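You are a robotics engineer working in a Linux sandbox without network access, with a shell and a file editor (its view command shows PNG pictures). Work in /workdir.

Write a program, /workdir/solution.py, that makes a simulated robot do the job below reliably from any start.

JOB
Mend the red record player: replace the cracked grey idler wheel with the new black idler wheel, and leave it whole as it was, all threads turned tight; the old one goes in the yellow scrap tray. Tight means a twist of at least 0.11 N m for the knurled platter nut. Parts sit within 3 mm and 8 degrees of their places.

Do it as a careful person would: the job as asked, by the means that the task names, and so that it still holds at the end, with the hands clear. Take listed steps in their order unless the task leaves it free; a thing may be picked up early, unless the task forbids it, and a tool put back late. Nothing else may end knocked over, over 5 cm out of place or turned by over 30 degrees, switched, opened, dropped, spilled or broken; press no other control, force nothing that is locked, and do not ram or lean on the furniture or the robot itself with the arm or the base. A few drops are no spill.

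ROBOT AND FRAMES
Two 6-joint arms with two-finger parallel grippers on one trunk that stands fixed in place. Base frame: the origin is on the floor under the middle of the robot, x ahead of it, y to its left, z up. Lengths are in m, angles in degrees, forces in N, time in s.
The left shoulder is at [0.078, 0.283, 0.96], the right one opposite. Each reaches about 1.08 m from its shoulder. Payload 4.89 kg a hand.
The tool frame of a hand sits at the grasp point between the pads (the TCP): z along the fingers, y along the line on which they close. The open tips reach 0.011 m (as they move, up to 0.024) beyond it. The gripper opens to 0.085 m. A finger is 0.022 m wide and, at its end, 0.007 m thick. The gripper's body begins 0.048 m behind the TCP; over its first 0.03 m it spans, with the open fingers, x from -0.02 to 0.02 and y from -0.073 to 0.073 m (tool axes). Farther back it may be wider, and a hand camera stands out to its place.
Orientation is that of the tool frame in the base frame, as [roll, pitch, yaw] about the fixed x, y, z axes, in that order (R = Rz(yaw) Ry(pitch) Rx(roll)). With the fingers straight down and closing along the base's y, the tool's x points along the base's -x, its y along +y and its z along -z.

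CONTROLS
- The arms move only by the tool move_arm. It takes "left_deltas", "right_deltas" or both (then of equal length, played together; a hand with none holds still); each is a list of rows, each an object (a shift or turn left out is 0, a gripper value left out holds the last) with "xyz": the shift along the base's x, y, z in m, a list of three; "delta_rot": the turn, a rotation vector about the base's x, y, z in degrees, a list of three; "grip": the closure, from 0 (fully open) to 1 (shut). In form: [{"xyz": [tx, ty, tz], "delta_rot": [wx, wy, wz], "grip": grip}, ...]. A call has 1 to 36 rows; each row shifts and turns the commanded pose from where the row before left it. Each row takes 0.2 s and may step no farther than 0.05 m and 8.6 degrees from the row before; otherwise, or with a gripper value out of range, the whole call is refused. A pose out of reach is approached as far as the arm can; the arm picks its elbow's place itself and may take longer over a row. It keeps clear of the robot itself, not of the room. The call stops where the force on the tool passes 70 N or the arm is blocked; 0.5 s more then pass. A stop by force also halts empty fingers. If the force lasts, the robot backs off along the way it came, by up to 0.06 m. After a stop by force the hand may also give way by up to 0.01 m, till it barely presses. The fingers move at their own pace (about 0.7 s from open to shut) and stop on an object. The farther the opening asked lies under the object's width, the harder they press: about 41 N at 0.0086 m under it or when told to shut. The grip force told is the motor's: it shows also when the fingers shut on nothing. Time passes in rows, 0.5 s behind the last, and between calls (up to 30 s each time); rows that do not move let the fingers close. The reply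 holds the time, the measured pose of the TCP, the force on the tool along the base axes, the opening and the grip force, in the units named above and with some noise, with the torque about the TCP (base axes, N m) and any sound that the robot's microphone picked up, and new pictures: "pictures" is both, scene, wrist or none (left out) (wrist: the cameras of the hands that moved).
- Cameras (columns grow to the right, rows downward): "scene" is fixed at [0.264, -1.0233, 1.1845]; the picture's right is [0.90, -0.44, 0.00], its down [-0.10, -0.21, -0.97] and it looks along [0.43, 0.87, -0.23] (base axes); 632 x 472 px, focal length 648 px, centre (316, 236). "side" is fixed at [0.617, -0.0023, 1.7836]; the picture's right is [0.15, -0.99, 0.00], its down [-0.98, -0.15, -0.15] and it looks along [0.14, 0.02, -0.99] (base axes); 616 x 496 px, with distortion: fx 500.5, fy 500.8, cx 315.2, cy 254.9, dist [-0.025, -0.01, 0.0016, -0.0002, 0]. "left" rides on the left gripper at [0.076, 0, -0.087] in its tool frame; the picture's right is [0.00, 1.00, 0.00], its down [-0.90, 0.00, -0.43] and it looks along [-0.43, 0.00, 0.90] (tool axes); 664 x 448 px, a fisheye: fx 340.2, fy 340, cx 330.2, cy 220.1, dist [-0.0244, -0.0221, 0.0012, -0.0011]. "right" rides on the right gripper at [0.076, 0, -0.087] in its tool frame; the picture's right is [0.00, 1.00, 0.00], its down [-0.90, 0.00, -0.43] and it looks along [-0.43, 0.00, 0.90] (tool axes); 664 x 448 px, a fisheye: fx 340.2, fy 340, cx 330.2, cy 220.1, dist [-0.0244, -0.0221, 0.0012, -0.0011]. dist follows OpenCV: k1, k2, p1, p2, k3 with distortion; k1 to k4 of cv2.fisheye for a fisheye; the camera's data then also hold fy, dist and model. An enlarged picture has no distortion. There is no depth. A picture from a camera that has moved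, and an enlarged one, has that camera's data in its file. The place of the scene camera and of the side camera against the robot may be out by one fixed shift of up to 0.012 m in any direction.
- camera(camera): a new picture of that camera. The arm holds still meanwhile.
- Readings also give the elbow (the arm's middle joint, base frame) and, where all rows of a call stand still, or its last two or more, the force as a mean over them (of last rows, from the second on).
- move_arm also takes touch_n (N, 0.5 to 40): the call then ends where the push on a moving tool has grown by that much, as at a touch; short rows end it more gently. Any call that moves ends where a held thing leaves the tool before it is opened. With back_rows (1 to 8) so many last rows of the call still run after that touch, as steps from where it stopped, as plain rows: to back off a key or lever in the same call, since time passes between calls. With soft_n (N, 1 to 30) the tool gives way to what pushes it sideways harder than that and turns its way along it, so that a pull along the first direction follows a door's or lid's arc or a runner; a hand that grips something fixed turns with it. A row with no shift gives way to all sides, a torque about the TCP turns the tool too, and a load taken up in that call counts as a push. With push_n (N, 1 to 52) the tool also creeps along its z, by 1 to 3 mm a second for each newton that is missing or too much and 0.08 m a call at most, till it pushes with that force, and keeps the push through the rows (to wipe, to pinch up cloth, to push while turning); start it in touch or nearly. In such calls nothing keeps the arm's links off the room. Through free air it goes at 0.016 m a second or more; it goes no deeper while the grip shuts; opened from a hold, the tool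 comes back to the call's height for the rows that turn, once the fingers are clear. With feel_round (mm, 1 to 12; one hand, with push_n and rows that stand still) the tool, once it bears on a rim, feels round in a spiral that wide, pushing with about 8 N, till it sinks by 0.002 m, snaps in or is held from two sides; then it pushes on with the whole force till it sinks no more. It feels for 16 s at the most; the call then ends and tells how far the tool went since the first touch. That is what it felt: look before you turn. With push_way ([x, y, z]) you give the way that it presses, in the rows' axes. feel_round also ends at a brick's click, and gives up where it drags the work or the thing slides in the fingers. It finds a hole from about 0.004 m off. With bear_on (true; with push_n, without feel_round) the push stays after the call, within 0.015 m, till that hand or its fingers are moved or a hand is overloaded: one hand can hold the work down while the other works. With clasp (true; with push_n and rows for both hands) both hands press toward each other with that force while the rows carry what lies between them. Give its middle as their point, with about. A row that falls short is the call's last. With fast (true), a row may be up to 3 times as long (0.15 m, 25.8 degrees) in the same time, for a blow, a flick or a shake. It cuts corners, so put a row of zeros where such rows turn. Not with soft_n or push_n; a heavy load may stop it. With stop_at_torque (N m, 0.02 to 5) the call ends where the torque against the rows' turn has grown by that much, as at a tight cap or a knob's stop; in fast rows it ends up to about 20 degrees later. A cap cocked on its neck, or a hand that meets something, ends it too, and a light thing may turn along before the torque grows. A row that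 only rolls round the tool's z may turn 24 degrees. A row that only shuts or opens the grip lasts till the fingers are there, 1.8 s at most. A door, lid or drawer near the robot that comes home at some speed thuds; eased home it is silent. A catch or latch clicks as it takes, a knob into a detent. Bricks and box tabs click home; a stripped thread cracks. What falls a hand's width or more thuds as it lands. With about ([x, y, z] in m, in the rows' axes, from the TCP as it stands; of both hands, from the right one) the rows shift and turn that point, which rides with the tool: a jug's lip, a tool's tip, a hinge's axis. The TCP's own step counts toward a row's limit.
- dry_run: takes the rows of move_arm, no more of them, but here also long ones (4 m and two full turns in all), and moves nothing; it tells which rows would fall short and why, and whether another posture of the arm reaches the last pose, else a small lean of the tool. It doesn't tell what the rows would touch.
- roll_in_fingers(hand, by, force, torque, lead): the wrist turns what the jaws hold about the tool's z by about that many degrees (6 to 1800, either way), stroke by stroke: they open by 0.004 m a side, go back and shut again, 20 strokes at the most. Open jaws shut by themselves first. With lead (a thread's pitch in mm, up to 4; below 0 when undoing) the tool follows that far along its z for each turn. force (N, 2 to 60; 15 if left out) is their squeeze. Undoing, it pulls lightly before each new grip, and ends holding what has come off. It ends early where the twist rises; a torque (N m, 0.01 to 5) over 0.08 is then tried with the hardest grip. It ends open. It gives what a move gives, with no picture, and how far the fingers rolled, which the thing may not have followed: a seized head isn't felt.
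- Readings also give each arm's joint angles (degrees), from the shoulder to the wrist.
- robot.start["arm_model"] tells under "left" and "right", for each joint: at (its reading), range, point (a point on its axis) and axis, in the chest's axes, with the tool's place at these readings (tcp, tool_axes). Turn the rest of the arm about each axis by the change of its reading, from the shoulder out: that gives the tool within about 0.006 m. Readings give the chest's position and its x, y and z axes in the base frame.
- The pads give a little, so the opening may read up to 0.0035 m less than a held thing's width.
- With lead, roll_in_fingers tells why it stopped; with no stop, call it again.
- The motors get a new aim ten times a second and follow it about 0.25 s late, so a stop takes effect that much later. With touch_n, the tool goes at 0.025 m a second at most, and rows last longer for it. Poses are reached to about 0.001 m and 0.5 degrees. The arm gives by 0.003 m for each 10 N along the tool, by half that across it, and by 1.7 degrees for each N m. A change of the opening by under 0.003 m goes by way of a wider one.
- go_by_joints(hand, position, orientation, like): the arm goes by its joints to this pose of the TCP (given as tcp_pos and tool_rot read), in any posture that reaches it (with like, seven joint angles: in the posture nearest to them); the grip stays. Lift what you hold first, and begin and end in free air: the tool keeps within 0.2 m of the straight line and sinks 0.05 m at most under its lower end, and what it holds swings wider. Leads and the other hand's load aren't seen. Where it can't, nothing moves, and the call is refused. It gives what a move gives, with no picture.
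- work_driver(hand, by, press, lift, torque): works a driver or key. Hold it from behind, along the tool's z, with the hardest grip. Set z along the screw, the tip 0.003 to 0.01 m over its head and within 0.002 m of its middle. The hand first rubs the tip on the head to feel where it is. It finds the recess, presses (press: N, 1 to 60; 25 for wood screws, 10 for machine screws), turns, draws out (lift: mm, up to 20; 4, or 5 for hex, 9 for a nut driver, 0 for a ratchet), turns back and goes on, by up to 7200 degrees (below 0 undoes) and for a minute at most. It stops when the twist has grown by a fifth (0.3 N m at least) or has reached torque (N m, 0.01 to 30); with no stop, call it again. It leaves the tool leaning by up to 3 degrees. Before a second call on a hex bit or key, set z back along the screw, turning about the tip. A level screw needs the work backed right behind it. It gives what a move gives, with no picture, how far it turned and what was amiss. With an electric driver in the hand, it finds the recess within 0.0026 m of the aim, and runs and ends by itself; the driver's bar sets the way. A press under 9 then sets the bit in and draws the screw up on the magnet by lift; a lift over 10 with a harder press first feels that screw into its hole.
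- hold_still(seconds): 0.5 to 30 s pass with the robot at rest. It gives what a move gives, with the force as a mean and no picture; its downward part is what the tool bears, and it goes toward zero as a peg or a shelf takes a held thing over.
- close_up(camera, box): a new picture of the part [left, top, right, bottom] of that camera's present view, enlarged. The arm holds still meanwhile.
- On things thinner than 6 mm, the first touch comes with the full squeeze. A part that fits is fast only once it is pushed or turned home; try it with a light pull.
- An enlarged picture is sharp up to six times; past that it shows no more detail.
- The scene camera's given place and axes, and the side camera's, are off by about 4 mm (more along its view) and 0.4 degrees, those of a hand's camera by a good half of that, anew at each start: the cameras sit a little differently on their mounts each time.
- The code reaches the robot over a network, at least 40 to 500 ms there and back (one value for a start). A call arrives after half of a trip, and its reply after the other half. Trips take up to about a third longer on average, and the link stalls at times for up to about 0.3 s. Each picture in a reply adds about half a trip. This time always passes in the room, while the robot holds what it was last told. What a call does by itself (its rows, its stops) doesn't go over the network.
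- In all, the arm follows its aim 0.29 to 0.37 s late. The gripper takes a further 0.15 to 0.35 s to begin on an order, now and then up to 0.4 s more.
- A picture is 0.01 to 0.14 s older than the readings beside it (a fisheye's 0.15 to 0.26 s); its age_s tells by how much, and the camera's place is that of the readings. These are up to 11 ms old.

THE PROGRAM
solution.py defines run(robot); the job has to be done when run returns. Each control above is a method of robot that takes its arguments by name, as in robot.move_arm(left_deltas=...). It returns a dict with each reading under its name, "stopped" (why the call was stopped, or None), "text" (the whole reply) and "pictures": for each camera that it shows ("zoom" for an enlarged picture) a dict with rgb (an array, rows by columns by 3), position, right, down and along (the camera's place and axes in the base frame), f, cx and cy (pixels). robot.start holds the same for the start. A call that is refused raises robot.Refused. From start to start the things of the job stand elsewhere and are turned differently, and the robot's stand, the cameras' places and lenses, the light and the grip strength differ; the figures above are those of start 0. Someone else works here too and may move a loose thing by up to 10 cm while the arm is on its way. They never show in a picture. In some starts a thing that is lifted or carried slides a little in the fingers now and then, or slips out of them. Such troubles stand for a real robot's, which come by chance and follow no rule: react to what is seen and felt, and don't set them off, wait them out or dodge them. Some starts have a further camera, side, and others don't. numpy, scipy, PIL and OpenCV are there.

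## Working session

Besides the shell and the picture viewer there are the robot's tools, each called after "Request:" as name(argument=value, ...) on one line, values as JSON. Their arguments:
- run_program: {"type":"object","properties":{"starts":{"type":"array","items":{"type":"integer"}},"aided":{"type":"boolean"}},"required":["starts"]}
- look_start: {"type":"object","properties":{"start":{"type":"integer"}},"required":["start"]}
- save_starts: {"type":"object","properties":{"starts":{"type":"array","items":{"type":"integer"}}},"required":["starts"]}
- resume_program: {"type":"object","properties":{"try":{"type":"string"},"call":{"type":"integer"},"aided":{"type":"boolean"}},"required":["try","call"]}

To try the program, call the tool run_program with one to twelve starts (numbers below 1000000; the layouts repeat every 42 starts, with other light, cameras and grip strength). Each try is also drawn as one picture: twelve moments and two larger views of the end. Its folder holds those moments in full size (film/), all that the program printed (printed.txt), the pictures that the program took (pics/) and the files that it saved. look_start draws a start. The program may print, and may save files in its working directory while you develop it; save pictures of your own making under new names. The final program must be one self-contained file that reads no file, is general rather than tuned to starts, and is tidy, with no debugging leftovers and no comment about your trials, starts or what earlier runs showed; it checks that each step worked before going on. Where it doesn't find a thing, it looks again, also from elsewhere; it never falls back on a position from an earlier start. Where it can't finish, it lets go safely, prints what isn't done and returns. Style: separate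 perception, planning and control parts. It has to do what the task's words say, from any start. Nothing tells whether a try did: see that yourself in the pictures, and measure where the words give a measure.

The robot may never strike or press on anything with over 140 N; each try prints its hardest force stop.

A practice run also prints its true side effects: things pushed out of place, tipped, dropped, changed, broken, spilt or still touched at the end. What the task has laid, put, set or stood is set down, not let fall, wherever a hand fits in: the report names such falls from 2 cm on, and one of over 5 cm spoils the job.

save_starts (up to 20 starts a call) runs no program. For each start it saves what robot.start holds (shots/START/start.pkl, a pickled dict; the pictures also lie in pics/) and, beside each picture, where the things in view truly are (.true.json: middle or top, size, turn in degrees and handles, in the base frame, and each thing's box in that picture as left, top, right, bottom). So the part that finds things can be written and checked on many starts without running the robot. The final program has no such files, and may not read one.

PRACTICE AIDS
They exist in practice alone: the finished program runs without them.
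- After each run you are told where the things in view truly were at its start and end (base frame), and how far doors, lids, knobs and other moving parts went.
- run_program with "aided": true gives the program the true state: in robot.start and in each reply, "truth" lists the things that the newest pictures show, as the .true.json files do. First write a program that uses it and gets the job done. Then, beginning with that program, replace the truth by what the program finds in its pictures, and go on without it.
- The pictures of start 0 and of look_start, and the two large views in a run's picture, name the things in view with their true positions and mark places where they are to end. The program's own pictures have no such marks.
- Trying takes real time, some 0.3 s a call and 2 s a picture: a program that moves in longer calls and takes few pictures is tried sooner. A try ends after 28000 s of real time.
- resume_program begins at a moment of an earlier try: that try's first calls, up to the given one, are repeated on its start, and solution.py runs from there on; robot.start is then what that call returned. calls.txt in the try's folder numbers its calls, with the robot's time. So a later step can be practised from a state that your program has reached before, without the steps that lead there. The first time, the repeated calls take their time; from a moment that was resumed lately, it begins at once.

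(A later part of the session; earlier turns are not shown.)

```bash
cd /workdir && cat src/40_planning.py src/50_control.py
```

```text
# =============================================================================
# Planning
# =============================================================================

ARM_BASE = {'left': np.array([0.06, 0.42, 0.96]), 'right': np.array([0.06, -0.42, 0.96])}
ARM_OFFSET = {'left': 0.134, 'right': -0.134}
ARM_STRETCH, WRIST_LINK, WRIST_TO_TCP, WRIST_ROLL = 0.8126, 0.100, 0.242, 165.0
FULL_OPENING, FINGER_HALF_WIDTH, FINGER_ROOM = 0.085, 0.011, 0.014
FINGERS_DOWN = Rotation.from_euler('xyz', [180, 0, 180], degrees=True)
CAMERA_PLACE = np.array([0.076, 0.0, -0.087])
WRIST_POINTS = np.array([0.05 * heading(around) - behind * UP for around in range(0, 360, 45)
                         for behind in (0.10, 0.15, 0.20)])
CLEAR_SIGHT = unit([-0.2, 0.0, 1.0])
HOVER = 0.035
GRID_STEP = 0.004
EDGE_MARGIN = 0.13
WALL_MARGIN = np.array([0.10, -0.055])


def swing(axis):
    """The shortest turn that takes the vertical to this axis."""
    return Rotation.from_rotvec(np.cross(UP, axis) / np.sinc(angle_between(UP, axis) / 180))


def tool_rotation(yaw, axis=UP):
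    """Fingers pointing against the axis; at a yaw of 0 they close along the base's y."""
    return swing(axis) * Rotation.from_euler('z', yaw, degrees=True) * FINGERS_DOWN


def yaw_and_axis(rotation):
    axis = -rotation.apply(UP)
    return bearing((swing(axis).inv() * rotation).apply([-1.0, 0.0, 0.0])), axis


def frames_between(start, goal, shares):
    """Poses on the way between two; the yaw never passes the back, where the wrist has its stop."""
    (yaw0, axis0), (yaw1, axis1) = yaw_and_axis(start.rotation), yaw_and_axis(goal.rotation)
    return [Frame(start.position + share * (goal.position - start.position),
                  tool_rotation(yaw0 + share * (yaw1 - yaw0), unit(axis0 + share * (axis1 - axis0))))
            for share in shares]


def backed_off(frame, distance=HOVER):
    return frame.shifted(-distance * frame.rotation.apply(UP))


def outward(side, point):
    return bearing(point - ARM_BASE[side])


def reaches(bench, side, frame, spare=0.0):
    """Whether an arm gets to a pose of the tool, with some stretch to spare and clear of the wall."""
    yaw, axis = yaw_and_axis(frame.rotation)
    wrist = frame.position + WRIST_TO_TCP * axis - ARM_BASE[side]
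    radial = np.sqrt(max(wrist[:2] @ wrist[:2] - ARM_OFFSET[side] ** 2, 0.01))
    plane = bearing(wrist) + np.degrees(np.arctan2(ARM_OFFSET[side], radial))
    forearm_end = radial * heading(plane) + wrist[2] * UP - WRIST_LINK * unit(np.cross(heading(plane + 90), axis))
    return (np.linalg.norm(forearm_end) <= ARM_STRETCH - spare and abs(yaw - plane) <= WRIST_ROLL
            and not any(bench.is_near_wall(ARM_BASE[side] + joint, spare) for joint in (wrist, forearm_end)))


def tip_reach(gap):
    """How far the fingertips stand beyond the TCP at an opening."""
    return float(np.sqrt(0.0575 ** 2 - (gap / 2 - 0.0055) ** 2)) - 0.033


def fingertip_points(gap):
    return np.array([(x * FINGER_HALF_WIDTH, side * (gap / 2 + y), tip_reach(gap))
                     for x in (-1, -0.5, 0, 0.5, 1) for y in (0.0, 0.007) for side in (-1, 1)])


def hand_points(gap):
    """The low corners of fingers, knuckles, palm and camera, in the tool's axes."""
    sections = ((0.014, gap / 2 + 0.020, tip_reach(gap) - 0.036), (0.020, gap / 2 + 0.031, -0.048))
    upper = [(i * x, side * y, z) for x, y, z in sections for i in (-1, 0, 1) for side in (-1, 1)]
    camera = [(0.092, y, -0.079) for y in (-0.018, 0.0, 0.018)]
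    return np.vstack([fingertip_points(gap), upper, camera])


def underside_points(part, pose):
    u, v = across(pose.axis)
    ticks = np.linspace(-1, 1, 9)
    return np.array([pose.top - part.height * pose.axis + part.radius * (a * u + b * v)
                     for a in ticks for b in ticks if np.hypot(a, b) < 1.05])


def top_above_support(part, axis):
    """How high the middle of a part's top is over the surface that its lowest edge rests on."""
    return part.height * axis[2] + part.radius * np.hypot(axis[0], axis[1])


def planned_hold(part, lean=0.0):
    """A part's pose in the tool's axes when it is taken with the fingers leaning so far."""
    turn = Rotation.from_euler('y', lean, degrees=True)
    inset = np.interp(lean, (0, 20), (FINGER_HALF_WIDTH, 0.005))
    low_corner = np.array([FINGER_HALF_WIDTH, 0.0, tip_reach(part.width)])
    return Pose(low_corner - turn.apply([inset, 0.0, part.bite]), turn.apply(-UP))


def frame_for(hold, pose, yaw):
    """The pose of the tool that brings a held part to a pose."""
    rotation = tool_rotation(yaw, pose.axis) * swing(-hold.axis).inv()
    return Frame(pose.top - rotation.apply(hold.top), rotation)


class Bench:
    """What is known about the bench and the things on it."""

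    def __init__(self):
        self.level = NOMINAL_BENCH_HEIGHT
        self.grid = plane_grid(np.array([0.85, 0.1, self.level]), UP, 0.7, GRID_STEP)
        self.bare = np.zeros(self.grid.shape[:2], bool)
        self.outline = np.zeros_like(self.bare)
        self.corner = np.full(2, np.inf)
        self.player = self.pin = self.tray = self.platter_spot = None
        self.places = {}
        self.last_seen = {}
        self.false_alarms = defaultdict(list)

    @property
    def work_yaw(self):
        """The hand's yaw at which the fingers pass between the idler wheel and its neighbours."""
        return self.player.yaw % 180 - 90

    def add_bare(self, seen):
        """Take in more bare bench, and with it the bench's outline and its front left corner."""
        self.bare |= seen
        solid = cv2.morphologyEx(self.bare.astype(np.uint8), cv2.MORPH_OPEN, np.ones((5, 5), np.uint8))
        if solid.any():
            self.outline = cv2.fillConvexPoly(0 * solid, cv2.convexHull(cv2.findNonZero(solid)), 1) > 0
            points = self.grid[solid > 0][:, :2]
            self.corner = points[np.argmax(points[:, 1] - 2 * points[:, 0])]

    def is_near_wall(self, point, spare):
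        """A wall stands past the bench's left end, a little way back from its front edge."""
        return bool(np.all(point[:2] > self.corner + WALL_MARGIN - spare))

    def seat(self, part):
        pin = self.player.point(IDLER_PIN) if self.pin is None else self.pin
        return Pose(at_height(self.player.origin if part in (NUT, PLATTER) else pin, self.level + part.seat))

    def is_on_seat(self, part, pose):
        seat = self.seat(part)
        return flat_distance(pose.top, seat.top) < 0.005 and pose.top[2] > seat.top[2] - 0.004

    def note_player(self, seen):
        """If the player has been shifted, go by its new place, with the parts that are on it."""
        pin = self.seat(CAP).top
        if max(flat_distance(seen.origin, self.player.origin), flat_distance(seen.point(IDLER_PIN), pin)) > 0.004:
            mounted = [part for part, pose in self.places.items() if self.is_on_seat(part, pose)]
            self.player, self.pin = seen, None
            self.places.update({part: self.seat(part) for part in mounted})

    def note_post(self, part, pose):
        """Correct the place of the spindle or the idler pin by a part that is seen to sit on it."""
        seat = self.seat(part).top
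        sits = self.is_on_seat(part, pose) and pose.tilt < 3 and pose.top[2] < seat[2] + 0.002
        is_off = flat_distance(pose.top, seat) > 0.0012
        if sits and is_off and part in (NUT, PLATTER):
            self.player.origin = pose.top
        elif sits and (is_off or self.pin is None) and part not in (NUT, PLATTER):
            self.pin = pose.top
            self.player.yaw = bearing(pose.top - self.player.origin) - bearing(IDLER_PIN)

    def is_in_tray(self, point):
        return self.tray is not None and bool(np.all(np.abs(self.tray.local(point)) < TRAY_HALF))

    def crowding(self, part):
        """The other loose parts that leave no room for a finger beside this one."""
        return [other for other, pose in self.places.items()
                if other is not part and not self.is_on_seat(other, pose) and not self.is_in_tray(pose.top)
                and flat_distance(pose.top, self.places[part].top) < other.radius + part.radius + 0.018]

    def forget(self, part, where):
        self.places.pop(part, None)
        self.last_seen[part] = where

    def doubt(self, part):
        """Unless a part is on its seat, look for it elsewhere before trusting its place again."""
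        pose = self.places[part]
        if not self.is_on_seat(part, pose):
            self.false_alarms[part].append(pose.top)
            self.forget(part, self.last_seen.get(part, pose.top))

    def cells(self, points):
        index = np.clip(np.round((points - self.grid[0, 0]) / GRID_STEP).astype(int), 0, len(self.grid) - 1)
        return index[..., 1], index[..., 0]

    def is_bare(self, points):
        return self.bare[self.cells(points)]

    def distances(self, point):
        return np.linalg.norm(self.grid[..., :2] - point[:2], axis=-1)

    def has_misled(self, part, points):
        gaps = [np.linalg.norm(points[..., :2] - alarm[:2], axis=-1) for alarm in self.false_alarms[part]]
        return np.any(np.less(gaps, 0.012), axis=0)

    def may_hold(self, part, points):
        """Where a part's top can be: over the bench, within reach, not in mid air, nor where a look misled."""
        allowed = self.outline & (np.minimum(*map(self.distances, ARM_BASE.values())) < 1.07)
        raised = points[..., 2] > self.level + part.height + BOARD_HEIGHT
        unsupported = self.is_bare(points) & (self.surface(points, part.radius) <= self.level)
        return allowed[self.cells(points)] & ~(raised & unsupported) & ~self.has_misled(part, points)

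    def rule_out(self, point, radius):
        self.bare &= self.distances(point) > radius

    def surface(self, points, margin=0.0, without=None):
        """The height of the highest known thing within the margin of each point."""
        def within(offsets, half, rounding):
            return np.linalg.norm(np.maximum(np.abs(offsets) - half, 0.0), axis=-1) <= rounding + margin

        shapes = []
        if self.player:
            local = self.player.local(points)
            shapes += [(within(local - centre, half, rounding), self.level + top)
                       for centre, half, rounding, top in PLAYER_BLOCKS]
        if self.tray:
            local = self.tray.local(points)
            walls = np.any(np.abs(local) > TRAY_HALF - TRAY_FLOOR - margin, axis=-1)
            shapes.append((within(local, TRAY_HALF, 0.0), self.level + np.where(walls, TRAY_HEIGHT, TRAY_FLOOR)))
        for part, pose in self.places.items():
            if part is not without:
                offsets = points[..., :2] - pose.top[:2]
                shoulder = PLATTER_MAT.depth if part is PLATTER else 0.0
                shapes += [(within(offsets, 0.0, part.width / 2), pose.top[2]),
                           (within(offsets, 0.0, part.radius), pose.top[2] - shoulder)]
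        return reduce(np.maximum, (inside * top for inside, top in shapes), np.full(points.shape[:-1], self.level))

    def clearance(self, frame, tool_points, margin, without=None):
        points = frame.position + frame.rotation.apply(tool_points)
        return float(np.min(points[:, 2] - self.surface(points, margin, without)))

    def free_spots(self, part, radius, near):
        """Places for a part with bare bench for this radius around; first those that are near and far from the edge."""
        free = self.bare & (self.surface(self.grid, without=part) <= self.level)
        if self.platter_spot is not None and part is not PLATTER:
            free &= self.distances(self.platter_spot) > PLATTER.radius
        room, inside = (cv2.distanceTransform(area.astype(np.uint8), cv2.DIST_L2, 5)[::3, ::3] * GRID_STEP
                        for area in (free, self.outline))
        cost = self.distances(near)[::3, ::3] + 2.5 * np.maximum(0.0, EDGE_MARGIN - inside)
        return self.grid[::3, ::3][room >= radius][np.argsort(cost[room >= radius])]

    def is_open_ground(self, point, radius):
        """Whether a point is on the empty deck, or on bench that was mostly seen bare for this radius around."""
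        if abs(self.surface(point) - point[2]) > 0.001:
            return False
        return point[2] > self.level + 0.001 or self.bare[self.distances(point) < radius].mean() > 0.45

    def resting(self, part, seen, view):
        """A seen pose, moved along the line of sight onto the surface that it lies on."""
        pose = seen if seen.tilt > 5 else replace(seen, axis=UP)
        lift = top_above_support(part, pose.axis)
        supports = [self.level, self.level + BOARD_HEIGHT, self.seat(part).top[2] - lift,
                    *self.surface(underside_points(part, pose), without=part)]
        z = min(supports, key=lambda support: abs(support + lift - pose.top[2])) + lift
        return pose if pose.top[2] > z + 0.005 else replace(pose, top=view.behind(pose.top, z))


def plan_route(bench, start, goal, tool_points):
    """Waypoints that lead up, over and down, no higher than the things on the way ask for."""
    frames = frames_between(start, goal, np.linspace(0, 1, 40))
    floor = bench.level + BOARD_HEIGHT
    height = 0.010 + max(max(frame.position[2] - bench.clearance(frame, tool_points, 0.015),
                             floor - frame.rotation.apply(tool_points)[:, 2].min()) for frame in frames)
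    rise, fall = (height - frame.position[2] for frame in (start, goal))
    return [*([start.shifted(rise * UP)] if rise > 0.002 else []),
            *([goal.shifted(fall * UP)] if fall > 0.002 else []), goal]


def plan_view(bench, side, target, distance):
    """A pose of the tool from which its camera sees the target clear of the fingers, or None."""
    yaw = outward(side, target)
    for farther, lean in product((0.0, 0.04, 0.08, 0.12), range(0, 45, 5)):
        rotation = tool_rotation(yaw, leaning(yaw, lean))
        frame = Frame(target - rotation.apply(CAMERA_PLACE + (distance + farther) * CLEAR_SIGHT), rotation)
        if reaches(bench, side, frame, 0.01):
            return frame
    return None


def ways_to_take(part, pose, best_yaw):
    """The hand's yaws and shifts along its x with which the pads meet a part, each with its cost."""
    if part.on_rim:
        return [(pose.facing + side + turn, shift, 0.5 * abs(turn) + 1000 * abs(shift)) for side in (-90, 90)
                for turn in range(-20, 21, 10) for shift in (0.0, -0.005, 0.005, -0.009, 0.009)]
    return [(best_yaw + turn, shift, 0.1 * abs(turn) + 4000 * abs(shift)) for turn in range(-120, 121, 10)
            for shift in (0.0, -0.005, 0.005, -0.008, 0.008)]


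def plan_grasp(bench, side, part, pose, leans, best_yaw, margin=0.003):
    """The most upright pose of the tool that takes a part without meeting anything else, or None."""
    gap = part.width + FINGER_ROOM
    points = np.vstack([hand_points(gap), hand_points(part.width)])
    on_bench = pose.tilt < 5 and pose.top[2] < bench.level + part.height + 0.004
    options = []
    for lean, (yaw, shift, cost) in product(leans, ways_to_take(part, pose, best_yaw)):
        frame = frame_for(planned_hold(part, lean), pose.shifted(shift * heading(yaw)), yaw)
        if not (reaches(bench, side, frame) and reaches(bench, side, backed_off(frame))):
            continue
        overlap = max(0.0, -bench.clearance(frame, points, margin, without=part))
        tips = frame.position + frame.rotation.apply(fingertip_points(gap))
        clutter = 1 - bench.is_bare(tips).mean() if on_bench else 0.0
        slant = angle_between(yaw_and_axis(frame.rotation)[1], UP)
        if overlap < 0.004 and slant < 50:
            options.append((cost + 0.5 * slant + 0.5 * lean + 10000 * overlap + 120 * clutter, frame))
    return min(options, key=lambda option: option[0])[1] if options else None


def plan_parking(bench, side, part, hold, near):
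    """A pose of the tool that stands a held part on free bench where the left hand can take it, or None."""
    points = hand_points(part.width + FINGER_ROOM)
    spare = 0.02 if side == 'left' else 0.005

    def standing(side, hold, spot):
        yaw = bench.work_yaw if side == 'left' else outward(side, spot)
        frame = frame_for(hold, Pose(at_height(spot, bench.level + part.height)), yaw)
        frame = frame.shifted(max(0.0, bench.level - frame.to_base(Pose(points)).top[:, 2].min()) * UP)
        works = (reaches(bench, side, frame, spare) and reaches(bench, side, frame.shifted(0.08 * UP), spare)
                 and bench.clearance(frame, points, 0.010, without=part) > -0.001)
        return frame if works else None

    for spot in chain(*(bench.free_spots(part, max(part.radius, 0.022) + room, near) for room in (0.022, 0.008))):
        frame = standing('left', planned_hold(part), spot) and standing(side, hold, spot)
        if frame:
            return frame
    return None


def plan_turning(bench, part, near):
    """A free spot where the left hand can turn a part over, and the poses of the tool that do it; or None.

    The fingers take the part leaning one way and leave it on its rim, leaning the other way.
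    They swing back on either side of it, take it again and leave it on its other face.
    """
    points = np.vstack([hand_points(part.width + FINGER_ROOM), hand_points(part.width), WRIST_POINTS])
    taking, swung, leaving = (planned_hold(part, lean).axis for lean in (35, -10, -55))
    flat, on_rim = part.height / 2, part.radius
    # Let go a little above the bench, a small part can sit deep enough between the pads.
    over_rim, over_face = max(on_rim, 0.0105), flat + 0.005

    def middle(before, after):
        """Where the part's middle is held so that the fingertips just clear the bench at both its heights."""
        tips = fingertip_points(part.width)
        return ((tips @ taking).min() + before - 0.0004) * taking + ((tips @ leaving).min() + after - 0.0004) * leaving

    first, second = middle(flat, over_rim), middle(on_rim, over_face)
    stages = ((flat, first, taking), (over_rim, first, leaving), (on_rim, (first + second) / 2, swung),
              (on_rim, second, taking), (over_face, second, leaving))

    def works(frame):
        low = np.array([p for p in frame.position + frame.rotation.apply(points) if p[2] < bench.level + 0.05])
        return (reaches(bench, 'left', frame, 0.03) and bench.clearance(frame, points, 0.025) > -0.001
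                and bench.is_bare(low).mean() > 0.95)

    for spot, turn in product(bench.free_spots(part, 0.05, near), (125, 90, -90)):
        spot, yaw = at_height(spot, bench.level), outward('left', spot) + turn
        frames = [frame_for(Pose(held, up), Pose(spot + height * UP), yaw) for height, held, up in stages]
        if all(map(works, frames)):
            return Pose(spot + part.height * UP, facing=yaw), frames
    return None


def plan_fetch(bench, side, part, pose):
    """A grasp, leaning if need be, with which a hand can also set the part down for the left one, or None."""
    leans = [0, 10, 20, 30, 38]
    while leans and plan_parking(bench, side, part, planned_hold(part, leans[0]), pose.top) is None:
        leans.pop(0)
    yaw = bench.work_yaw + round(outward(side, pose.top) - bench.work_yaw, -1)
    return plan_grasp(bench, side, part, pose, leans, yaw) or plan_grasp(bench, side, part, pose, leans, yaw, 0.0008)


def plan_scrapping(bench, side, part, hold):
    """A pose of the tool that lays a held part on the tray's floor, as flat and central as it can, or None."""
    points = hand_points(part.width + FINGER_ROOM)
    out = outward(side, bench.tray.origin)
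    options = [(slant, (x, y), turn) for slant in range(0, 31, 6) for turn in range(-60, 61, 15)
               for x in (-0.022, -0.011, 0.0, 0.011, 0.022) for y in (-0.014, 0.0, 0.014)]
    for slant, offset, turn in sorted(options, key=lambda o: o[0] + 600 * np.hypot(*o[1]) + 0.03 * abs(o[2])):
        axis = leaning(out, slant)
        top = bench.tray.point(offset, bench.level + TRAY_FLOOR + top_above_support(part, axis))
        frame = frame_for(hold, Pose(top, axis), out + turn)
        if (reaches(bench, side, frame, 0.003) and reaches(bench, side, frame.shifted(0.08 * UP), 0.003)
                and bench.clearance(frame, points, 0.007) > -0.003):
            return frame
    return None


def plan_search(bench, near):
    """Points on the bench to look at, beginning where a thing was last seen."""
    points = [np.array([x, y, bench.level]) for x in (0.72, 0.95) for y in np.arange(-0.4, 0.7, 0.2)]
    return [at_height(near, bench.level), *sorted(points, key=lambda point: flat_distance(point, near))]


# =============================================================================
# Control
# =============================================================================

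MAX_ROWS = 36
STILL = {}


class Trouble(Exception):
    """A step did not work out; another attempt may."""


class Blocked(Trouble):
    """The hand or its load has met something where there should be nothing."""


def row(shift=(0.0, 0.0, 0.0), turn=(0.0, 0.0, 0.0)):
    return {'xyz': [float(v) for v in shift], 'delta_rot': [float(v) for v in turn]}


def grip_row(gap):
    return {'grip': float(np.clip(1 - gap / FULL_OPENING, 0.0, 1.0))}


def roll_rows(degrees, step):
    count = int(np.ceil(abs(degrees) / step))
    return [{'delta_rot': [0.0, 0.0, degrees / count]}] * count


def leg_rows(start, goal, step):
    """Rows from one pose to another that speed up and slow down gently."""
    def rows_at(speeds):
        frames = [start, *frames_between(start, goal, np.cumsum(speeds) / np.sum(speeds))]
        return [row(b.position - a.position, (b.rotation * a.rotation.inv()).as_rotvec(degrees=True))
                for a, b in zip(frames, frames[1:])]

    turn = 10 * max(np.linalg.norm(r['delta_rot']) for r in rows_at(np.ones(10)))
    count = int(max(np.linalg.norm(goal.position - start.position) / step, turn / 7.8)) + 1
    return rows_at([0.25, 0.65, *[1.0] * (count - 1), 0.65, 0.25] if count > 1 else [0.5, 0.5])


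class Arm:
    """One arm with its hand and camera.

    hold is the pose of the held part in the tool's axes; sag is how much lower than that it may hang.
    """

    def __init__(self, robot, side):
        self.robot, self.side, self.reading = robot, side, robot.start
        self.aim = self.first_frame = self.frame
        self.first_view = View(robot.start['pictures'][side])
        self.trim = np.zeros(6)
        self.part = self.hold = None
        self.sag = 0.0
        self.sounds = []

    def read(self, name):
        return self.reading[f'{self.side}_{name}']

    @property
    def frame(self):
        return Frame(np.array(self.read('tcp_pos')), Rotation.from_euler('xyz', self.read('tool_rot'), degrees=True))

    @property
    def gap(self):
        return self.read('finger_gap')

    @property
    def held_pose(self):
        return self.frame.to_base(self.hold)

    def heard(self, sound):
        return any(sound in line for line in self.sounds)

    def send(self, rows, **options):
        """Run rows and keep track of the commanded pose; tells whether the call was stopped."""
        self.reading = self.robot.move_arm(**{f'{self.side}_deltas': rows}, **options)
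        self.sounds += [line for line in self.reading['text'].splitlines() if line.startswith('heard')]
        position, rotation = self.aim.position, self.aim.rotation
        for step in rows:
            position = position + step.get('xyz', 0.0)
            rotation = Rotation.from_rotvec(step.get('delta_rot', np.zeros(3)), degrees=True) * rotation
        miss, twist = self.frame.position - position, (self.frame.rotation * rotation.inv()).as_rotvec()
        share = 0.3 if np.linalg.norm(miss) < 0.004 and np.linalg.norm(twist) < 0.03 else 1.0
        if self.reading['stopped'] and 'touch_n' in options:
            way = unit(rows[0]['xyz'])
            miss, twist, share = (miss @ way) * way, 0.0 * twist, 1.0
        elif self.reading['stopped'] or 'push_n' in options:
            share = 1.0
        self.aim = Frame(position + share * miss, Rotation.from_rotvec(share * twist) * rotation)
        if self.part and self.gap < self.part.width - 0.006:
            raise Trouble(f'the {self.part.name} slipped out of the fingers')
        return bool(self.reading['stopped'])

    def move(self, *waypoints, gap=None, pause=0):
        """Go through poses in free air; with a gap the fingers are set on the way."""
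        step = 0.035 if self.part else 0.048
        rows = [r for start, goal in zip((self.aim, *waypoints), waypoints) for r in leg_rows(start, goal, step)]
        rows += [STILL] * pause
        if gap is not None and abs(gap - self.gap) > 0.003:
            rows[0] = {**rows[0], **grip_row(gap)}
        for first in range(0, len(rows), MAX_ROWS):
            if self.send(rows[first:first + MAX_ROWS]):
                raise Blocked(f'the {self.side} arm was stopped on its way')
        if np.linalg.norm(self.frame.position - waypoints[-1].position) > 0.004:
            if np.linalg.norm(self.read('contact_force')) > 10.0:
                raise Blocked(f'the {self.side} hand met something on its way')
            self.send(leg_rows(self.aim, waypoints[-1], step) + [STILL] * pause)
        if np.linalg.norm(self.frame.position - waypoints[-1].position) > 0.008:
            raise Trouble(f'the {self.side} arm fell short of its goal')

    def settle(self, goal):
        """Go to a pose and correct what is left of the error sideways."""
        for _ in range(4):
            self.move(goal)
            if flat_distance(self.frame.position, goal.position) < 0.0008:
                return

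    def touch(self, shift, force, step=0.0015):
        """Move slowly until the push has grown by the force; tells whether it has."""
        count = int(np.clip(np.ceil(np.linalg.norm(shift) / step), 1, MAX_ROWS))
        return self.send([row(shift / count)] * count, touch_n=force)

    def grasp(self, part, pose):
        """Shut the fingers on a part that lies between them at this pose; tells whether they hold it."""
        self.send([grip_row(0.0), STILL])
        if abs(self.gap - part.width) > 0.003:
            self.send([grip_row(max(self.gap, part.width) + FINGER_ROOM)])
            return False
        hold = self.frame.to_tool(pose)
        self.sounds.clear()
        self.sag = 0.0
        self.part, self.hold = part, Pose(hold.top * [1, 0, 1], unit(hold.axis * [1, 0, 1]))
        return True

    def release(self, room=FINGER_ROOM):
        gap = self.gap + room
        self.part = self.hold = None
        self.send([grip_row(gap)])

    def picture(self):
        return self.robot.camera(camera=self.side)['pictures'][self.side]

    def close_up(self, point, radius):
        """An enlarged picture of what lies within the radius of a point."""
        point = self.first_frame.to_base(self.frame.to_tool(Pose(point))).top
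        size = np.array(self.first_view.rgb.shape[1::-1])
        half = min(max(radius / self.first_view.pixel_size(point), 30.0), size[1] / 2 - 1)
        centre = np.clip(self.first_view.project(point), half, size - 1 - half)
        box = [int(v) for v in (*(centre - half), *(centre + half))]
        return self.robot.close_up(camera=self.side, box=box)['pictures']['zoom']
```

```bash
cd /workdir && sed -n 1,290p src/60_job.py
```

```text
# =============================================================================
# The job
# =============================================================================

ATTEMPTS = 12
REST = {'left': Frame(np.array([0.58, 0.48, 0.98]), FINGERS_DOWN),
        'right': Frame(np.array([0.58, -0.46, 0.98]), FINGERS_DOWN)}
SURVEY = (('right', (0.90, -0.12)), ('right', (0.76, -0.06)), ('left', (0.78, 0.52)), ('left', (0.80, 0.22)))
SKIM = 0.0035                           # height at which the fingertips pass just over the bench
STROKE = 288.0                          # a whole number of the nut's flats
STROKE_LEAD = THREAD_PITCH * STROKE / 360
SNUG_TORQUE, TIGHT_TORQUE = 0.10, 0.27  # the second is well over the 0.11 N m asked for


class Mender:
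    """The steps of the repair. Each one checks its outcome and raises Trouble if it is wrong."""

    def __init__(self, robot):
        self.left, self.right = Arm(robot, 'left'), Arm(robot, 'right')
        self.bench = Bench()
        self.free_strokes = self.strokes_on = 0

    # ---- Getting about

    def travel(self, arm, goal, gap=None, pause=0):
        if goal is None:
            raise Trouble(f'the {arm.side} hand has no way to get there')
        other = self.right if arm is self.left else self.left
        if goal is not REST[arm.side] and abs(other.frame.position[1] - goal.position[1]) < 0.45:
            self.rest(other)
        points = hand_points(max(arm.gap, gap or 0.0))
        if arm.part:
            points = np.vstack([points, underside_points(arm.part, arm.hold) + arm.sag * UP])
        arm.move(*plan_route(self.bench, arm.aim, goal, points), gap=gap, pause=pause)

    def rest(self, arm):
        if np.linalg.norm(arm.frame.position - REST[arm.side].position) > 0.02:
            self.travel(arm, REST[arm.side])

    # ---- Looking

    def note(self, arm, picture):
        view = View(picture, arm.trim)
        self.bench.add_bare(bare_bench(view, self.bench.grid))
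        return view

    def look_at(self, arm, target, distance):
        self.travel(arm, plan_view(self.bench, arm.side, target, distance), None if arm.part else FULL_OPENING, pause=2)
        return self.note(arm, arm.picture())

    def views_around(self, near):
        """Pictures of the bench, from the place given outward, each by the hand that suits it."""
        for target in plan_search(self.bench, near):
            arm = self.left if target[1] > 0.0 else self.right
            if plan_view(self.bench, arm.side, target, 0.30):
                yield arm, self.look_at(arm, target, 0.30)

    def identify(self, arm, view, part, heights, rejected):
        """The pose of a part if it is in this hand's last picture, else None; other things go to rejected."""
        for guess in spot_candidates(view, part, heights, self.bench.may_hold)[:3]:
            picture = arm.close_up(guess.top, part.width / 2 + 0.015)
            pose = recognise_part(picture, arm.trim, part, guess)
            if pose:
                return pose
            rejected.append((View(picture, arm.trim), guess))
        return None

    def note_if_on_rim(self, part, looks):
        """Note where most of these enlarged pictures show a part standing on its rim; tells whether any does."""
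        bench, sightings = self.bench, []
        for (view, guess), ground in product(looks, (bench.level, bench.level + DECK_HEIGHT)):
            pose = find_on_rim(view, part, Pose(view.behind(guess.top, ground + part.radius) + part.radius * UP))
            if (pose and bench.is_open_ground(at_height(pose.top, ground), part.radius + 0.008)
                    and not bench.has_misled(part.edgewise, pose.top)):
                sightings.append(pose)
        if sightings:
            votes = [sum(flat_distance(a.top, b.top) < 0.008 for b in sightings) for a in sightings]
            bench.places[part.edgewise] = sightings[int(np.argmax(votes))]
        return bool(sightings)

    def survey(self):
        """Find the free bench, the tray, the new wheel and the player."""
        bench = self.bench
        for arm in (self.left, self.right):
            self.note(arm, arm.first_view.picture)
        for side, place in SURVEY:
            arm = self.left if side == 'left' else self.right
            view = self.look_at(arm, at_height(place, bench.level), 0.34)
            if side == 'right':
                bench.tray = find_tray(view, bench.level) or bench.tray
            if side == 'right' and NEW_WHEEL not in bench.places:
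                pose = self.identify(arm, view, NEW_WHEEL, [bench.level + NEW_WHEEL.height + BOARD_HEIGHT / 2], [])
                if pose:
                    bench.places[NEW_WHEEL] = pose
        self.locate_player(chain([(arm, view)], self.views_around(at_height(SURVEY[-1][1], 0.0))))

    def locate_player(self, views):
        """Find the whole player by its platter and its deck in the first of these pictures that shows it."""
        bench = self.bench
        for _, view in views:
            hubs = spot_candidates(view, PLATTER, [bench.level + PLATTER.seat], bench.may_hold)
            if hubs:
                bench.player = Layout(hubs[0].top, find_player_yaw(view, hubs[0].top, bench.level))
                bench.places.update({part: bench.seat(part) for part in (NUT, PLATTER, CAP, OLD_WHEEL)})
                return
        raise Trouble('the record player is not in sight')

    def follow_player(self):
        """See whether the player still stands where it did."""
        bench = self.bench
        for _, view in islice(self.views_around(bench.player.origin), 3):
            seen = find_player_again(view, bench.player, bench.level)
            if seen:
                return bench.note_player(seen)

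    def gauge(self):
        """Feel the height of the nut, then fit its place and the left camera's mount to pictures of it."""
        arm, bench = self.left, self.bench

        def over(pose, yaw):
            return backed_off(frame_for(planned_hold(NUT), pose, yaw))

        nut = bench.seat(NUT)
        self.travel(arm, over(nut, 0.0).shifted(0.01 * UP), NUT.width + FINGER_ROOM, pause=2)
        nut = follow_part(arm.close_up(nut.top, 0.036), arm.trim, NUT, nut, 0.02, 0.008, 0.0)
        if nut is None:
            self.locate_player(self.views_around(bench.player.origin))
            raise Trouble('the platter nut is not in sight')
        arm.move(Frame(nut.top + (tip_reach(0.0) + 0.016) * UP, FINGERS_DOWN), gap=0.0, pause=4)
        if not arm.touch(-0.028 * UP, 3.0):
            raise Trouble('the platter nut was not felt')
        nut = Pose(at_height(nut.top, arm.frame.position[2] - tip_reach(0.0)))
        bench.level = nut.top[2] - NUT.seat
        arm.move(over(nut, 0.0), gap=NUT.width + FINGER_ROOM, pause=3)
        pictures = [arm.close_up(nut.top, 0.026)]
        for turn in (STROKE / 2 - 36, 36 - STROKE):
            arm.send(roll_rows(turn, 22) + [STILL] * 2)
            pictures.append(arm.close_up(nut.top, 0.026))
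        nut, support, trim = calibrate_camera(pictures, arm.trim, NUT, nut, 0.0, 0.0)
        if support < 0.5:
            raise Trouble('the pictures of the platter nut do not agree')
        arm.trim, bench.player.origin = trim, nut.top
        bench.places.update({part: bench.seat(part) for part in (NUT, PLATTER, CAP, OLD_WHEEL)})

    def align_right_camera(self):
        """Correct the right camera's place so that it sees the nut where the left hand found it."""
        arm, nut = self.right, self.bench.seat(NUT)
        for distance in (0.20, 0.17, 0.25):
            self.travel(arm, plan_view(self.bench, arm.side, nut.top, distance), pause=2)
            picture = arm.close_up(nut.top, 0.030)
            seen = follow_part(picture, arm.trim, NUT, nut, 0.015, 0.008, 0.0)
            if seen:
                arm.trim = arm.trim + np.append((nut.top - seen.top) @ View(picture).axes, np.zeros(3))
                return
        raise Trouble('the right camera does not see the platter nut')

    def reserve_platter_spot(self):
        """Choose where the platter will stand, so that no small part is set down there."""
        frame = plan_parking(self.bench, 'left', PLATTER, planned_hold(PLATTER), self.bench.player.origin)
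        if frame is None:
            self.look_at(self.left, at_height(SURVEY[2][1], self.bench.level), 0.28)
            raise Trouble('there is no room for the platter on the bench')
        self.bench.platter_spot = frame.position

    def search(self, part):
        """Look all over the bench for a part, which may lie on either face or stand on its rim."""
        bench = self.bench
        near = at_height(bench.last_seen.get(part, SURVEY[0][1]), bench.level + part.radius)
        heights = [bench.level + support + part.height for support in (BOARD_HEIGHT / 2, DECK_HEIGHT + 0.005)]
        if part is NUT:
            heights.append(bench.level + NUT.seat - 0.005)
        rejected = []
        for arm, view in self.views_around(near):
            pose = self.identify(arm, view, part, heights, rejected)
            if pose:
                bench.places[part] = bench.resting(part, pose, view)
                return
            if np.linalg.norm(view.project(near) - view.centre) < view.focal[0] / 2:
                rejected.insert(0, (View(arm.close_up(near, part.radius + 0.02), arm.trim), Pose(near)))
        bench.false_alarms[part].clear()
        if part is PLATTER or not self.note_if_on_rim(part, rejected):
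            bench.false_alarms.clear()
            raise Trouble(f'the {part.name} is not in sight')

    def look_closely(self, arm, part, expected):
        """The pose of a part that lies in front of the fingers, near where it is expected, or None."""
        if part.on_rim:
            picture = arm.close_up(expected.top - part.radius * UP, part.radius + 0.014)
            return find_on_rim(View(picture, arm.trim), part, expected)
        picture = arm.close_up(expected.top, part.width / 2 + 0.014)
        seen = follow_part(picture, arm.trim, part, expected, 0.012, 0.003, 6.0)
        return seen and self.bench.resting(part, seen, View(picture, arm.trim))

    def check_hold(self, arm):
        """See whether the held part has slid in the fingers, and go by where it is now."""
        expected = arm.held_pose
        picture = arm.close_up(expected.top, arm.part.width / 2 + 0.012)
        seen = find_held_part(picture, arm.trim, arm.part, expected, arm.frame.rotation.apply([0.0, 1.0, 0.0]))
        if seen is None:
            raise Trouble(f'the {arm.part.name} is no longer held squarely')
        arm.hold = arm.frame.to_tool(seen)

    # ---- Taking hold

    def approach(self, arm, part, plan):
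        """Bring the open fingers round a part, after a last look at it; gives its pose."""
        bench = self.bench
        for _ in range(3):
            expected = bench.places[part]
            grasp = plan(expected)
            if grasp is None:
                bench.doubt(part)
                raise Trouble(f'the {part.name} lies where no hand can take it')
            self.travel(arm, backed_off(grasp), part.width + FINGER_ROOM, pause=2)
            pose = self.look_closely(arm, part, expected)
            if pose is None or bench.is_on_seat(part, expected) and not bench.is_on_seat(part, pose):
                if part.on_rim:
                    bench.doubt(part)
                else:
                    bench.forget(part, expected.top)
                raise Trouble(f'the {part.name} is not where it was')
            bench.places[part] = pose
            if np.linalg.norm(pose.top - expected.top) < 0.008 and angle_between(pose.axis, expected.axis) < 8:
                break
        grasp = plan(pose)
        if grasp is None:
            raise Trouble(f'the fingers have no room round the {part.name}')
        arm.move(backed_off(grasp), backed_off(grasp, part.bite + 0.004))
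        way = grasp.position - arm.aim.position
        if arm.touch(way, 4.0, 0.0025):
            arm.move(backed_off(arm.frame, 0.003))
            if (grasp.position - arm.frame.position) @ unit(way) > part.bite - 0.002:
                raise Trouble(f'the fingers met something beside the {part.name}')
        return pose

    def pick(self, arm, part, plan):
        pose = self.approach(arm, part, plan)
        if not arm.grasp(part, pose):
            self.bench.doubt(part)
            raise Trouble(f'the fingers did not shut on the {part.name}')
        del self.bench.places[part]
        if self.bench.is_on_seat(part, pose):
            self.bench.note_post(part, pose)
            if part is NUT:
                self.unscrew()
            if arm.touch((part.entry + 0.008) * UP, 25.0, 0.004):
                raise Trouble(f'the {part.name} does not come off')
        return pose

    def left_grasp(self, part, pose):
        if part is NUT and self.bench.is_on_seat(part, pose):
            return frame_for(planned_hold(NUT), pose, -STROKE / 2)
        return plan_grasp(self.bench, 'left', part, pose, [0], self.bench.work_yaw)

    def bring_within_reach(self, part):
        """Find a part and, if the left hand cannot take it squarely, have it set down in a better place."""
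        bench = self.bench
        if part not in bench.places and part.edgewise not in bench.places:
            self.search(part)
        if part not in bench.places:
            self.lay_flat(part)
        for other in bench.crowding(part):
            if self.left_grasp(part, bench.places[part]) is None:
                self.pick(self.left, other, partial(self.left_grasp, other))
                self.park(self.left)
        if self.left_grasp(part, bench.places[part]) is None:
            arm = self.right if plan_fetch(bench, 'right', part, bench.places[part]) else self.left
            self.pick(arm, part, partial(plan_fetch, bench, arm.side, part))
            self.park(arm)

    def take(self, part):
        self.bring_within_reach(part)
        if self.pick(self.left, part, partial(self.left_grasp, part)).upside_down:
            self.turn_over()
            raise Trouble(f'the {part.name} lay upside down')

    # ---- Letting go

    def set_down(self, arm, goal):
        """Lower the held part until it rests, then let go."""
        part = arm.part
        try:
            self.travel(arm, goal and goal.shifted((0.012 + arm.sag) * UP))
            rests = arm.touch(-(0.018 + arm.sag) * UP, part.weight + 3.0)
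            if not rests or arm.frame.position[2] > goal.position[2] + 0.009 + arm.sag:
                raise Blocked(f'the {part.name} found no level rest')
        except Blocked:
            self.bench.rule_out(arm.held_pose.top, part.radius)
```

```bash
cd /workdir && sed -n 291,570p src/60_job.py
```

```text
            raise
        floor = goal.to_base(arm.hold)
        lying = at_height(arm.held_pose.top, floor.top[2] - top_above_support(part, floor.axis) + part.height)
        arm.release()
        self.bench.places[part] = Pose(lying, facing=yaw_and_axis(goal.rotation)[0] + 90)
        arm.move(arm.aim.shifted(HOVER * UP))

    def park(self, arm):
        self.set_down(arm, plan_parking(self.bench, arm.side, arm.part, arm.hold, arm.frame.position))

    def turning_spot(self, part):
        plan = plan_turning(self.bench, part, self.left.frame.position)
        if plan is None:
            raise Trouble(f'there is no room to turn the {part.name} over')
        return plan

    def quarter_turn(self, part, spot, start, goal):
        arm = self.left
        arm.touch(start.position - arm.aim.position, 6.0, 0.0025)
        if np.linalg.norm(arm.frame.position - start.position) > 0.004 or not arm.grasp(part, spot):
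            self.bench.rule_out(spot.top, GRID_STEP)
            raise Trouble(f'the {part.name} could not be turned over')
        arm.move(start.shifted(HOVER * UP), goal.shifted(HOVER * UP), goal.shifted(SKIM * UP), pause=2)
        arm.touch(goal.position - arm.aim.position, 6.0)
        arm.release(0.006)

    def turn_over(self):
        """Stand the part in the left hand on free bench and turn it onto its other face."""
        arm, part = self.left, self.left.part
        spot, (take, on_rim, swung, take_again, leave) = self.turning_spot(part)
        self.set_down(arm, frame_for(arm.hold, spot, self.bench.work_yaw))
        self.travel(arm, take.shifted(0.02 * UP), part.width + FINGER_ROOM, pause=2)
        self.quarter_turn(part, spot, take, on_rim)
        arm.move(*(frame.shifted(SKIM * UP) for frame in (on_rim, swung, take_again)), pause=2)
        self.quarter_turn(part, spot, take_again, leave)
        arm.move(arm.aim.shifted(HOVER * UP))

    def lay_flat(self, part):
        """Take a part that stands on its rim by its faces, stand it on free bench and turn it onto one of them."""
        arm, bench, edgewise = self.left, self.bench, part.edgewise
        self.take(edgewise)
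        spot, (*_, take, leave) = self.turning_spot(part)
        standing = spot.shifted((edgewise.height - part.height) * UP)
        self.set_down(arm, frame_for(arm.hold, standing, spot.facing % 180 - 90))
        self.travel(arm, take.shifted(0.02 * UP), part.width + FINGER_ROOM, pause=2)
        del bench.places[edgewise]
        bench.places[part] = spot
        self.quarter_turn(part, spot, take, leave)
        arm.move(arm.aim.shifted(HOVER * UP))

    def lower_onto_post(self, yaw, play):
        """Feed the held part onto its pin or spindle until it is no more than the play above its seat."""
        arm, part = self.left, self.left.part
        seat = self.bench.seat(part)
        self.travel(arm, frame_for(arm.hold, seat.shifted((part.entry + 0.010) * UP), yaw), pause=2)
        self.check_hold(arm)
        arm.settle(frame_for(arm.hold, seat.shifted((part.entry + 0.003) * UP), yaw))

        def height():
            return arm.held_pose.top[2] - seat.top[2]

        for _ in range(5):
            before = height()
            arm.touch(-(before + 0.007) * UP, part.weight + 4.0)
            if height() < -0.0045:
                raise Trouble(f'the {part.name} missed its place')
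            if height() < play:
                return
            if before - height() < 0.0005:
                arm.send([STILL] * 5, push_n=10.0, feel_round=4.0)
        raise Trouble(f'the {part.name} does not go on')

    def snap_on(self):
        arm = self.left
        for force in (13.0, 22.0):
            if not arm.heard('snap'):
                arm.touch(-0.012 * UP, force, 0.001)
        if not arm.heard('snap'):
            raise Trouble('the idler cap did not snap on')

    def confirm_seated(self, part):
        """Let go, lift the hand and see that the part sits where it belongs."""
        arm, bench = self.left, self.bench
        seat = bench.places[part] = bench.seat(part)
        arm.release()
        arm.move(arm.aim.shifted(HOVER * UP), pause=2)
        pose = self.look_closely(arm, part, seat)
        if pose is None:
            bench.forget(part, seat.top)
        else:
            bench.places[part] = pose
            bench.note_post(part, pose)
        if pose is None or np.linalg.norm(pose.top - bench.seat(part).top) > 0.003 or pose.tilt > 6:
            raise Trouble(f'the {part.name} is not seen on its seat')

    # ---- The nut

    def regrip_nut(self, top, yaw):
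        """Open, turn the wrist back to a yaw and take the nut again."""
        arm = self.left
        pose = Pose(at_height(self.bench.seat(NUT).top, top))
        goal = frame_for(planned_hold(NUT), pose, yaw)
        arm.part = None
        arm.send([grip_row(NUT.width + 0.010)] + roll_rows(yaw - yaw_and_axis(arm.aim.rotation)[0], 23))
        arm.move(goal)
        if not arm.grasp(NUT, pose):
            raise Trouble('the fingers did not shut on the platter nut')

    def nut_is_free(self):
        return not self.left.touch(0.006 * UP, 3.0, 0.001)

    def unscrew(self):
        arm = self.left
        top = arm.held_pose.top[2]
        highest = self.bench.seat(NUT).top[2] + NUT.entry
        if top > highest - 0.003 and self.nut_is_free():
            return
        for strokes in range(1, 16):
            arm.send([row(1.5 * STROKE_LEAD * UP)] + roll_rows(STROKE, 21))
            top = min(top + STROKE_LEAD, highest)
            if self.nut_is_free():
                self.free_strokes = max(self.free_strokes, strokes - 3)
                return
            self.regrip_nut(top, -STROKE / 2)
        raise Trouble('the platter nut does not come off')

    def start_nut(self):
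        """Set the nut on the spindle and turn it until the thread holds it."""
        arm = self.left
        self.take(NUT)
        self.lower_onto_post(STROKE / 2, NUT.entry + 0.002)
        arm.send(roll_rows(-STROKE, 12), push_n=5.0, stop_at_torque=0.2)
        self.strokes_on = 1
        arm.send([row(0.001 * UP), STILL])
        if self.nut_is_free():
            raise Trouble('the thread of the platter nut did not catch')

    def tighten_nut(self):
        arm = self.left
        seat = self.bench.seat(NUT).top[2]
        for _ in range(15):
            self.regrip_nut(max(seat, seat + NUT.entry - (self.strokes_on + 1) * STROKE_LEAD), STROKE / 2)
            rows = roll_rows(-STROKE, 21 if self.strokes_on < self.free_strokes else 8)
            self.strokes_on += 1
            if arm.send(rows, stop_at_torque=SNUG_TORQUE) and self.nip_up(seat):
                return self.confirm_seated(NUT)
        raise Trouble('the platter nut does not get tight')

    def nip_up(self, seat):
        """Turn on in small steps; tells whether the twist has reached the tight torque."""
        arm = self.left
        if yaw_and_axis(arm.aim.rotation)[0] < -70:
            self.regrip_nut(seat, 0.0)
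        for _ in range(45):
            arm.send(roll_rows(-1.5, 1.5))
            if arm.read('wrist_torque')[2] >= TIGHT_TORQUE:
                return True
        return False

    # ---- The steps

    def take_off(self, part):
        self.take(part)
        self.park(self.left)

    def locate_tray(self):
        bench = self.bench
        near = bench.tray.origin if bench.tray else at_height(SURVEY[1][1], 0.0)
        for _, view in self.views_around(near):
            tray = find_tray(view, bench.level)
            if tray:
                bench.tray = tray
                return
        raise Trouble('the scrap tray is not in sight')

    def scrap_old_wheel(self):
        arm, bench = self.left, self.bench
        if bench.tray is None:
            self.locate_tray()
        self.take(OLD_WHEEL)
        bench.tray = find_tray(self.look_at(arm, bench.tray.origin, 0.21), bench.level) or bench.tray
        self.set_down(arm, plan_scrapping(bench, arm.side, OLD_WHEEL, arm.hold))
        view = self.look_at(arm, bench.tray.origin, 0.24)
        bench.tray = find_tray(view, bench.level)
        pose = self.look_closely(arm, OLD_WHEEL, bench.places[OLD_WHEEL])
        if not (pose and bench.is_in_tray(pose.top)):
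            raise Trouble('the grey idler wheel is not seen in the scrap tray')

    def put_on(self, part):
        self.take(part)
        self.lower_onto_post(self.bench.work_yaw, 0.0035)
        if part is CAP:
            self.snap_on()
        self.confirm_seated(part)

    def steps(self):
        return (('find the things on the bench', self.survey),
                ('measure the record player', self.gauge),
                ('align the right camera', self.align_right_camera),
                ('find room for the platter', self.reserve_platter_spot),
                ('bring the black idler wheel near', lambda: self.bring_within_reach(NEW_WHEEL)),
                ('take off the platter nut', lambda: self.take_off(NUT)),
                ('take off the platter', lambda: self.take_off(PLATTER)),
                ('take off the idler cap', lambda: self.take_off(CAP)),
                ('lay the grey idler wheel in the scrap tray', self.scrap_old_wheel),
                ('put on the black idler wheel', lambda: self.put_on(NEW_WHEEL)),
                ('press on the idler cap', lambda: self.put_on(CAP)),
                ('put on the platter', lambda: self.put_on(PLATTER)),
                ('start the platter nut on its thread', self.start_nut),
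                ('turn the platter nut tight', self.tighten_nut))

    def free_hands(self):
        """After trouble: note a dropped part as lost; stand a held one, which may have tipped, on the bench."""
        for arm in (self.left, self.right):
            part = arm.part
            if part and arm.gap < part.width - 0.006:
                self.bench.forget(part, arm.held_pose.top)
                arm.release()
            elif part and arm.touch((part.entry + 0.008) * UP, 12.0, 0.002):
                self.bench.places[part] = arm.held_pose
                arm.release()
            elif part:
                arm.sag = min(part.radius, 0.018)
                self.park(arm)
            if arm.frame.position[2] < self.bench.level + 0.15:
                if arm.gap > 0.005 and arm.read('grasp_force') > 5:
                    arm.release()
                arm.move(arm.aim.shifted(0.02 * UP))

    def recover(self):
        self.free_hands()
        if self.bench.player:
            self.follow_player()

    def attempt(self, step, remedy):
        """Run a step until it works, with the remedy after each failure; tells what went wrong if it never does."""
        trouble = None
        for _ in range(ATTEMPTS):
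            try:
                if trouble:
                    remedy()
                step()
                return None
            except (Trouble, self.left.robot.Refused) as error:
                trouble = str(error) or 'a call was refused'
        return trouble

    def let_go(self):
        """Lower whatever could not be stood on the bench until it rests on something, and open the hand."""
        for arm in (self.left, self.right):
            if arm.part:
                any(arm.touch(-0.05 * UP, arm.part.weight + 3.0) for _ in range(6))
                arm.release()
                arm.move(arm.aim.shifted(HOVER * UP))

    def withdraw(self):
        self.rest(self.left)
        self.rest(self.right)


def run(robot):
    mender = Mender(robot)
    steps = mender.steps()
    for index, (_, step) in enumerate(steps):
        trouble = mender.attempt(step, mender.recover)
        if trouble:
            mender.attempt(mender.free_hands, mender.free_hands)
            mender.attempt(mender.let_go, mender.free_hands)
            print(f'Stopped: {trouble}. Not done: ' + '; '.join(name for name, _ in steps[index:]) + '.')
            break
    mender.attempt(mender.withdraw, mender.free_hands)
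```

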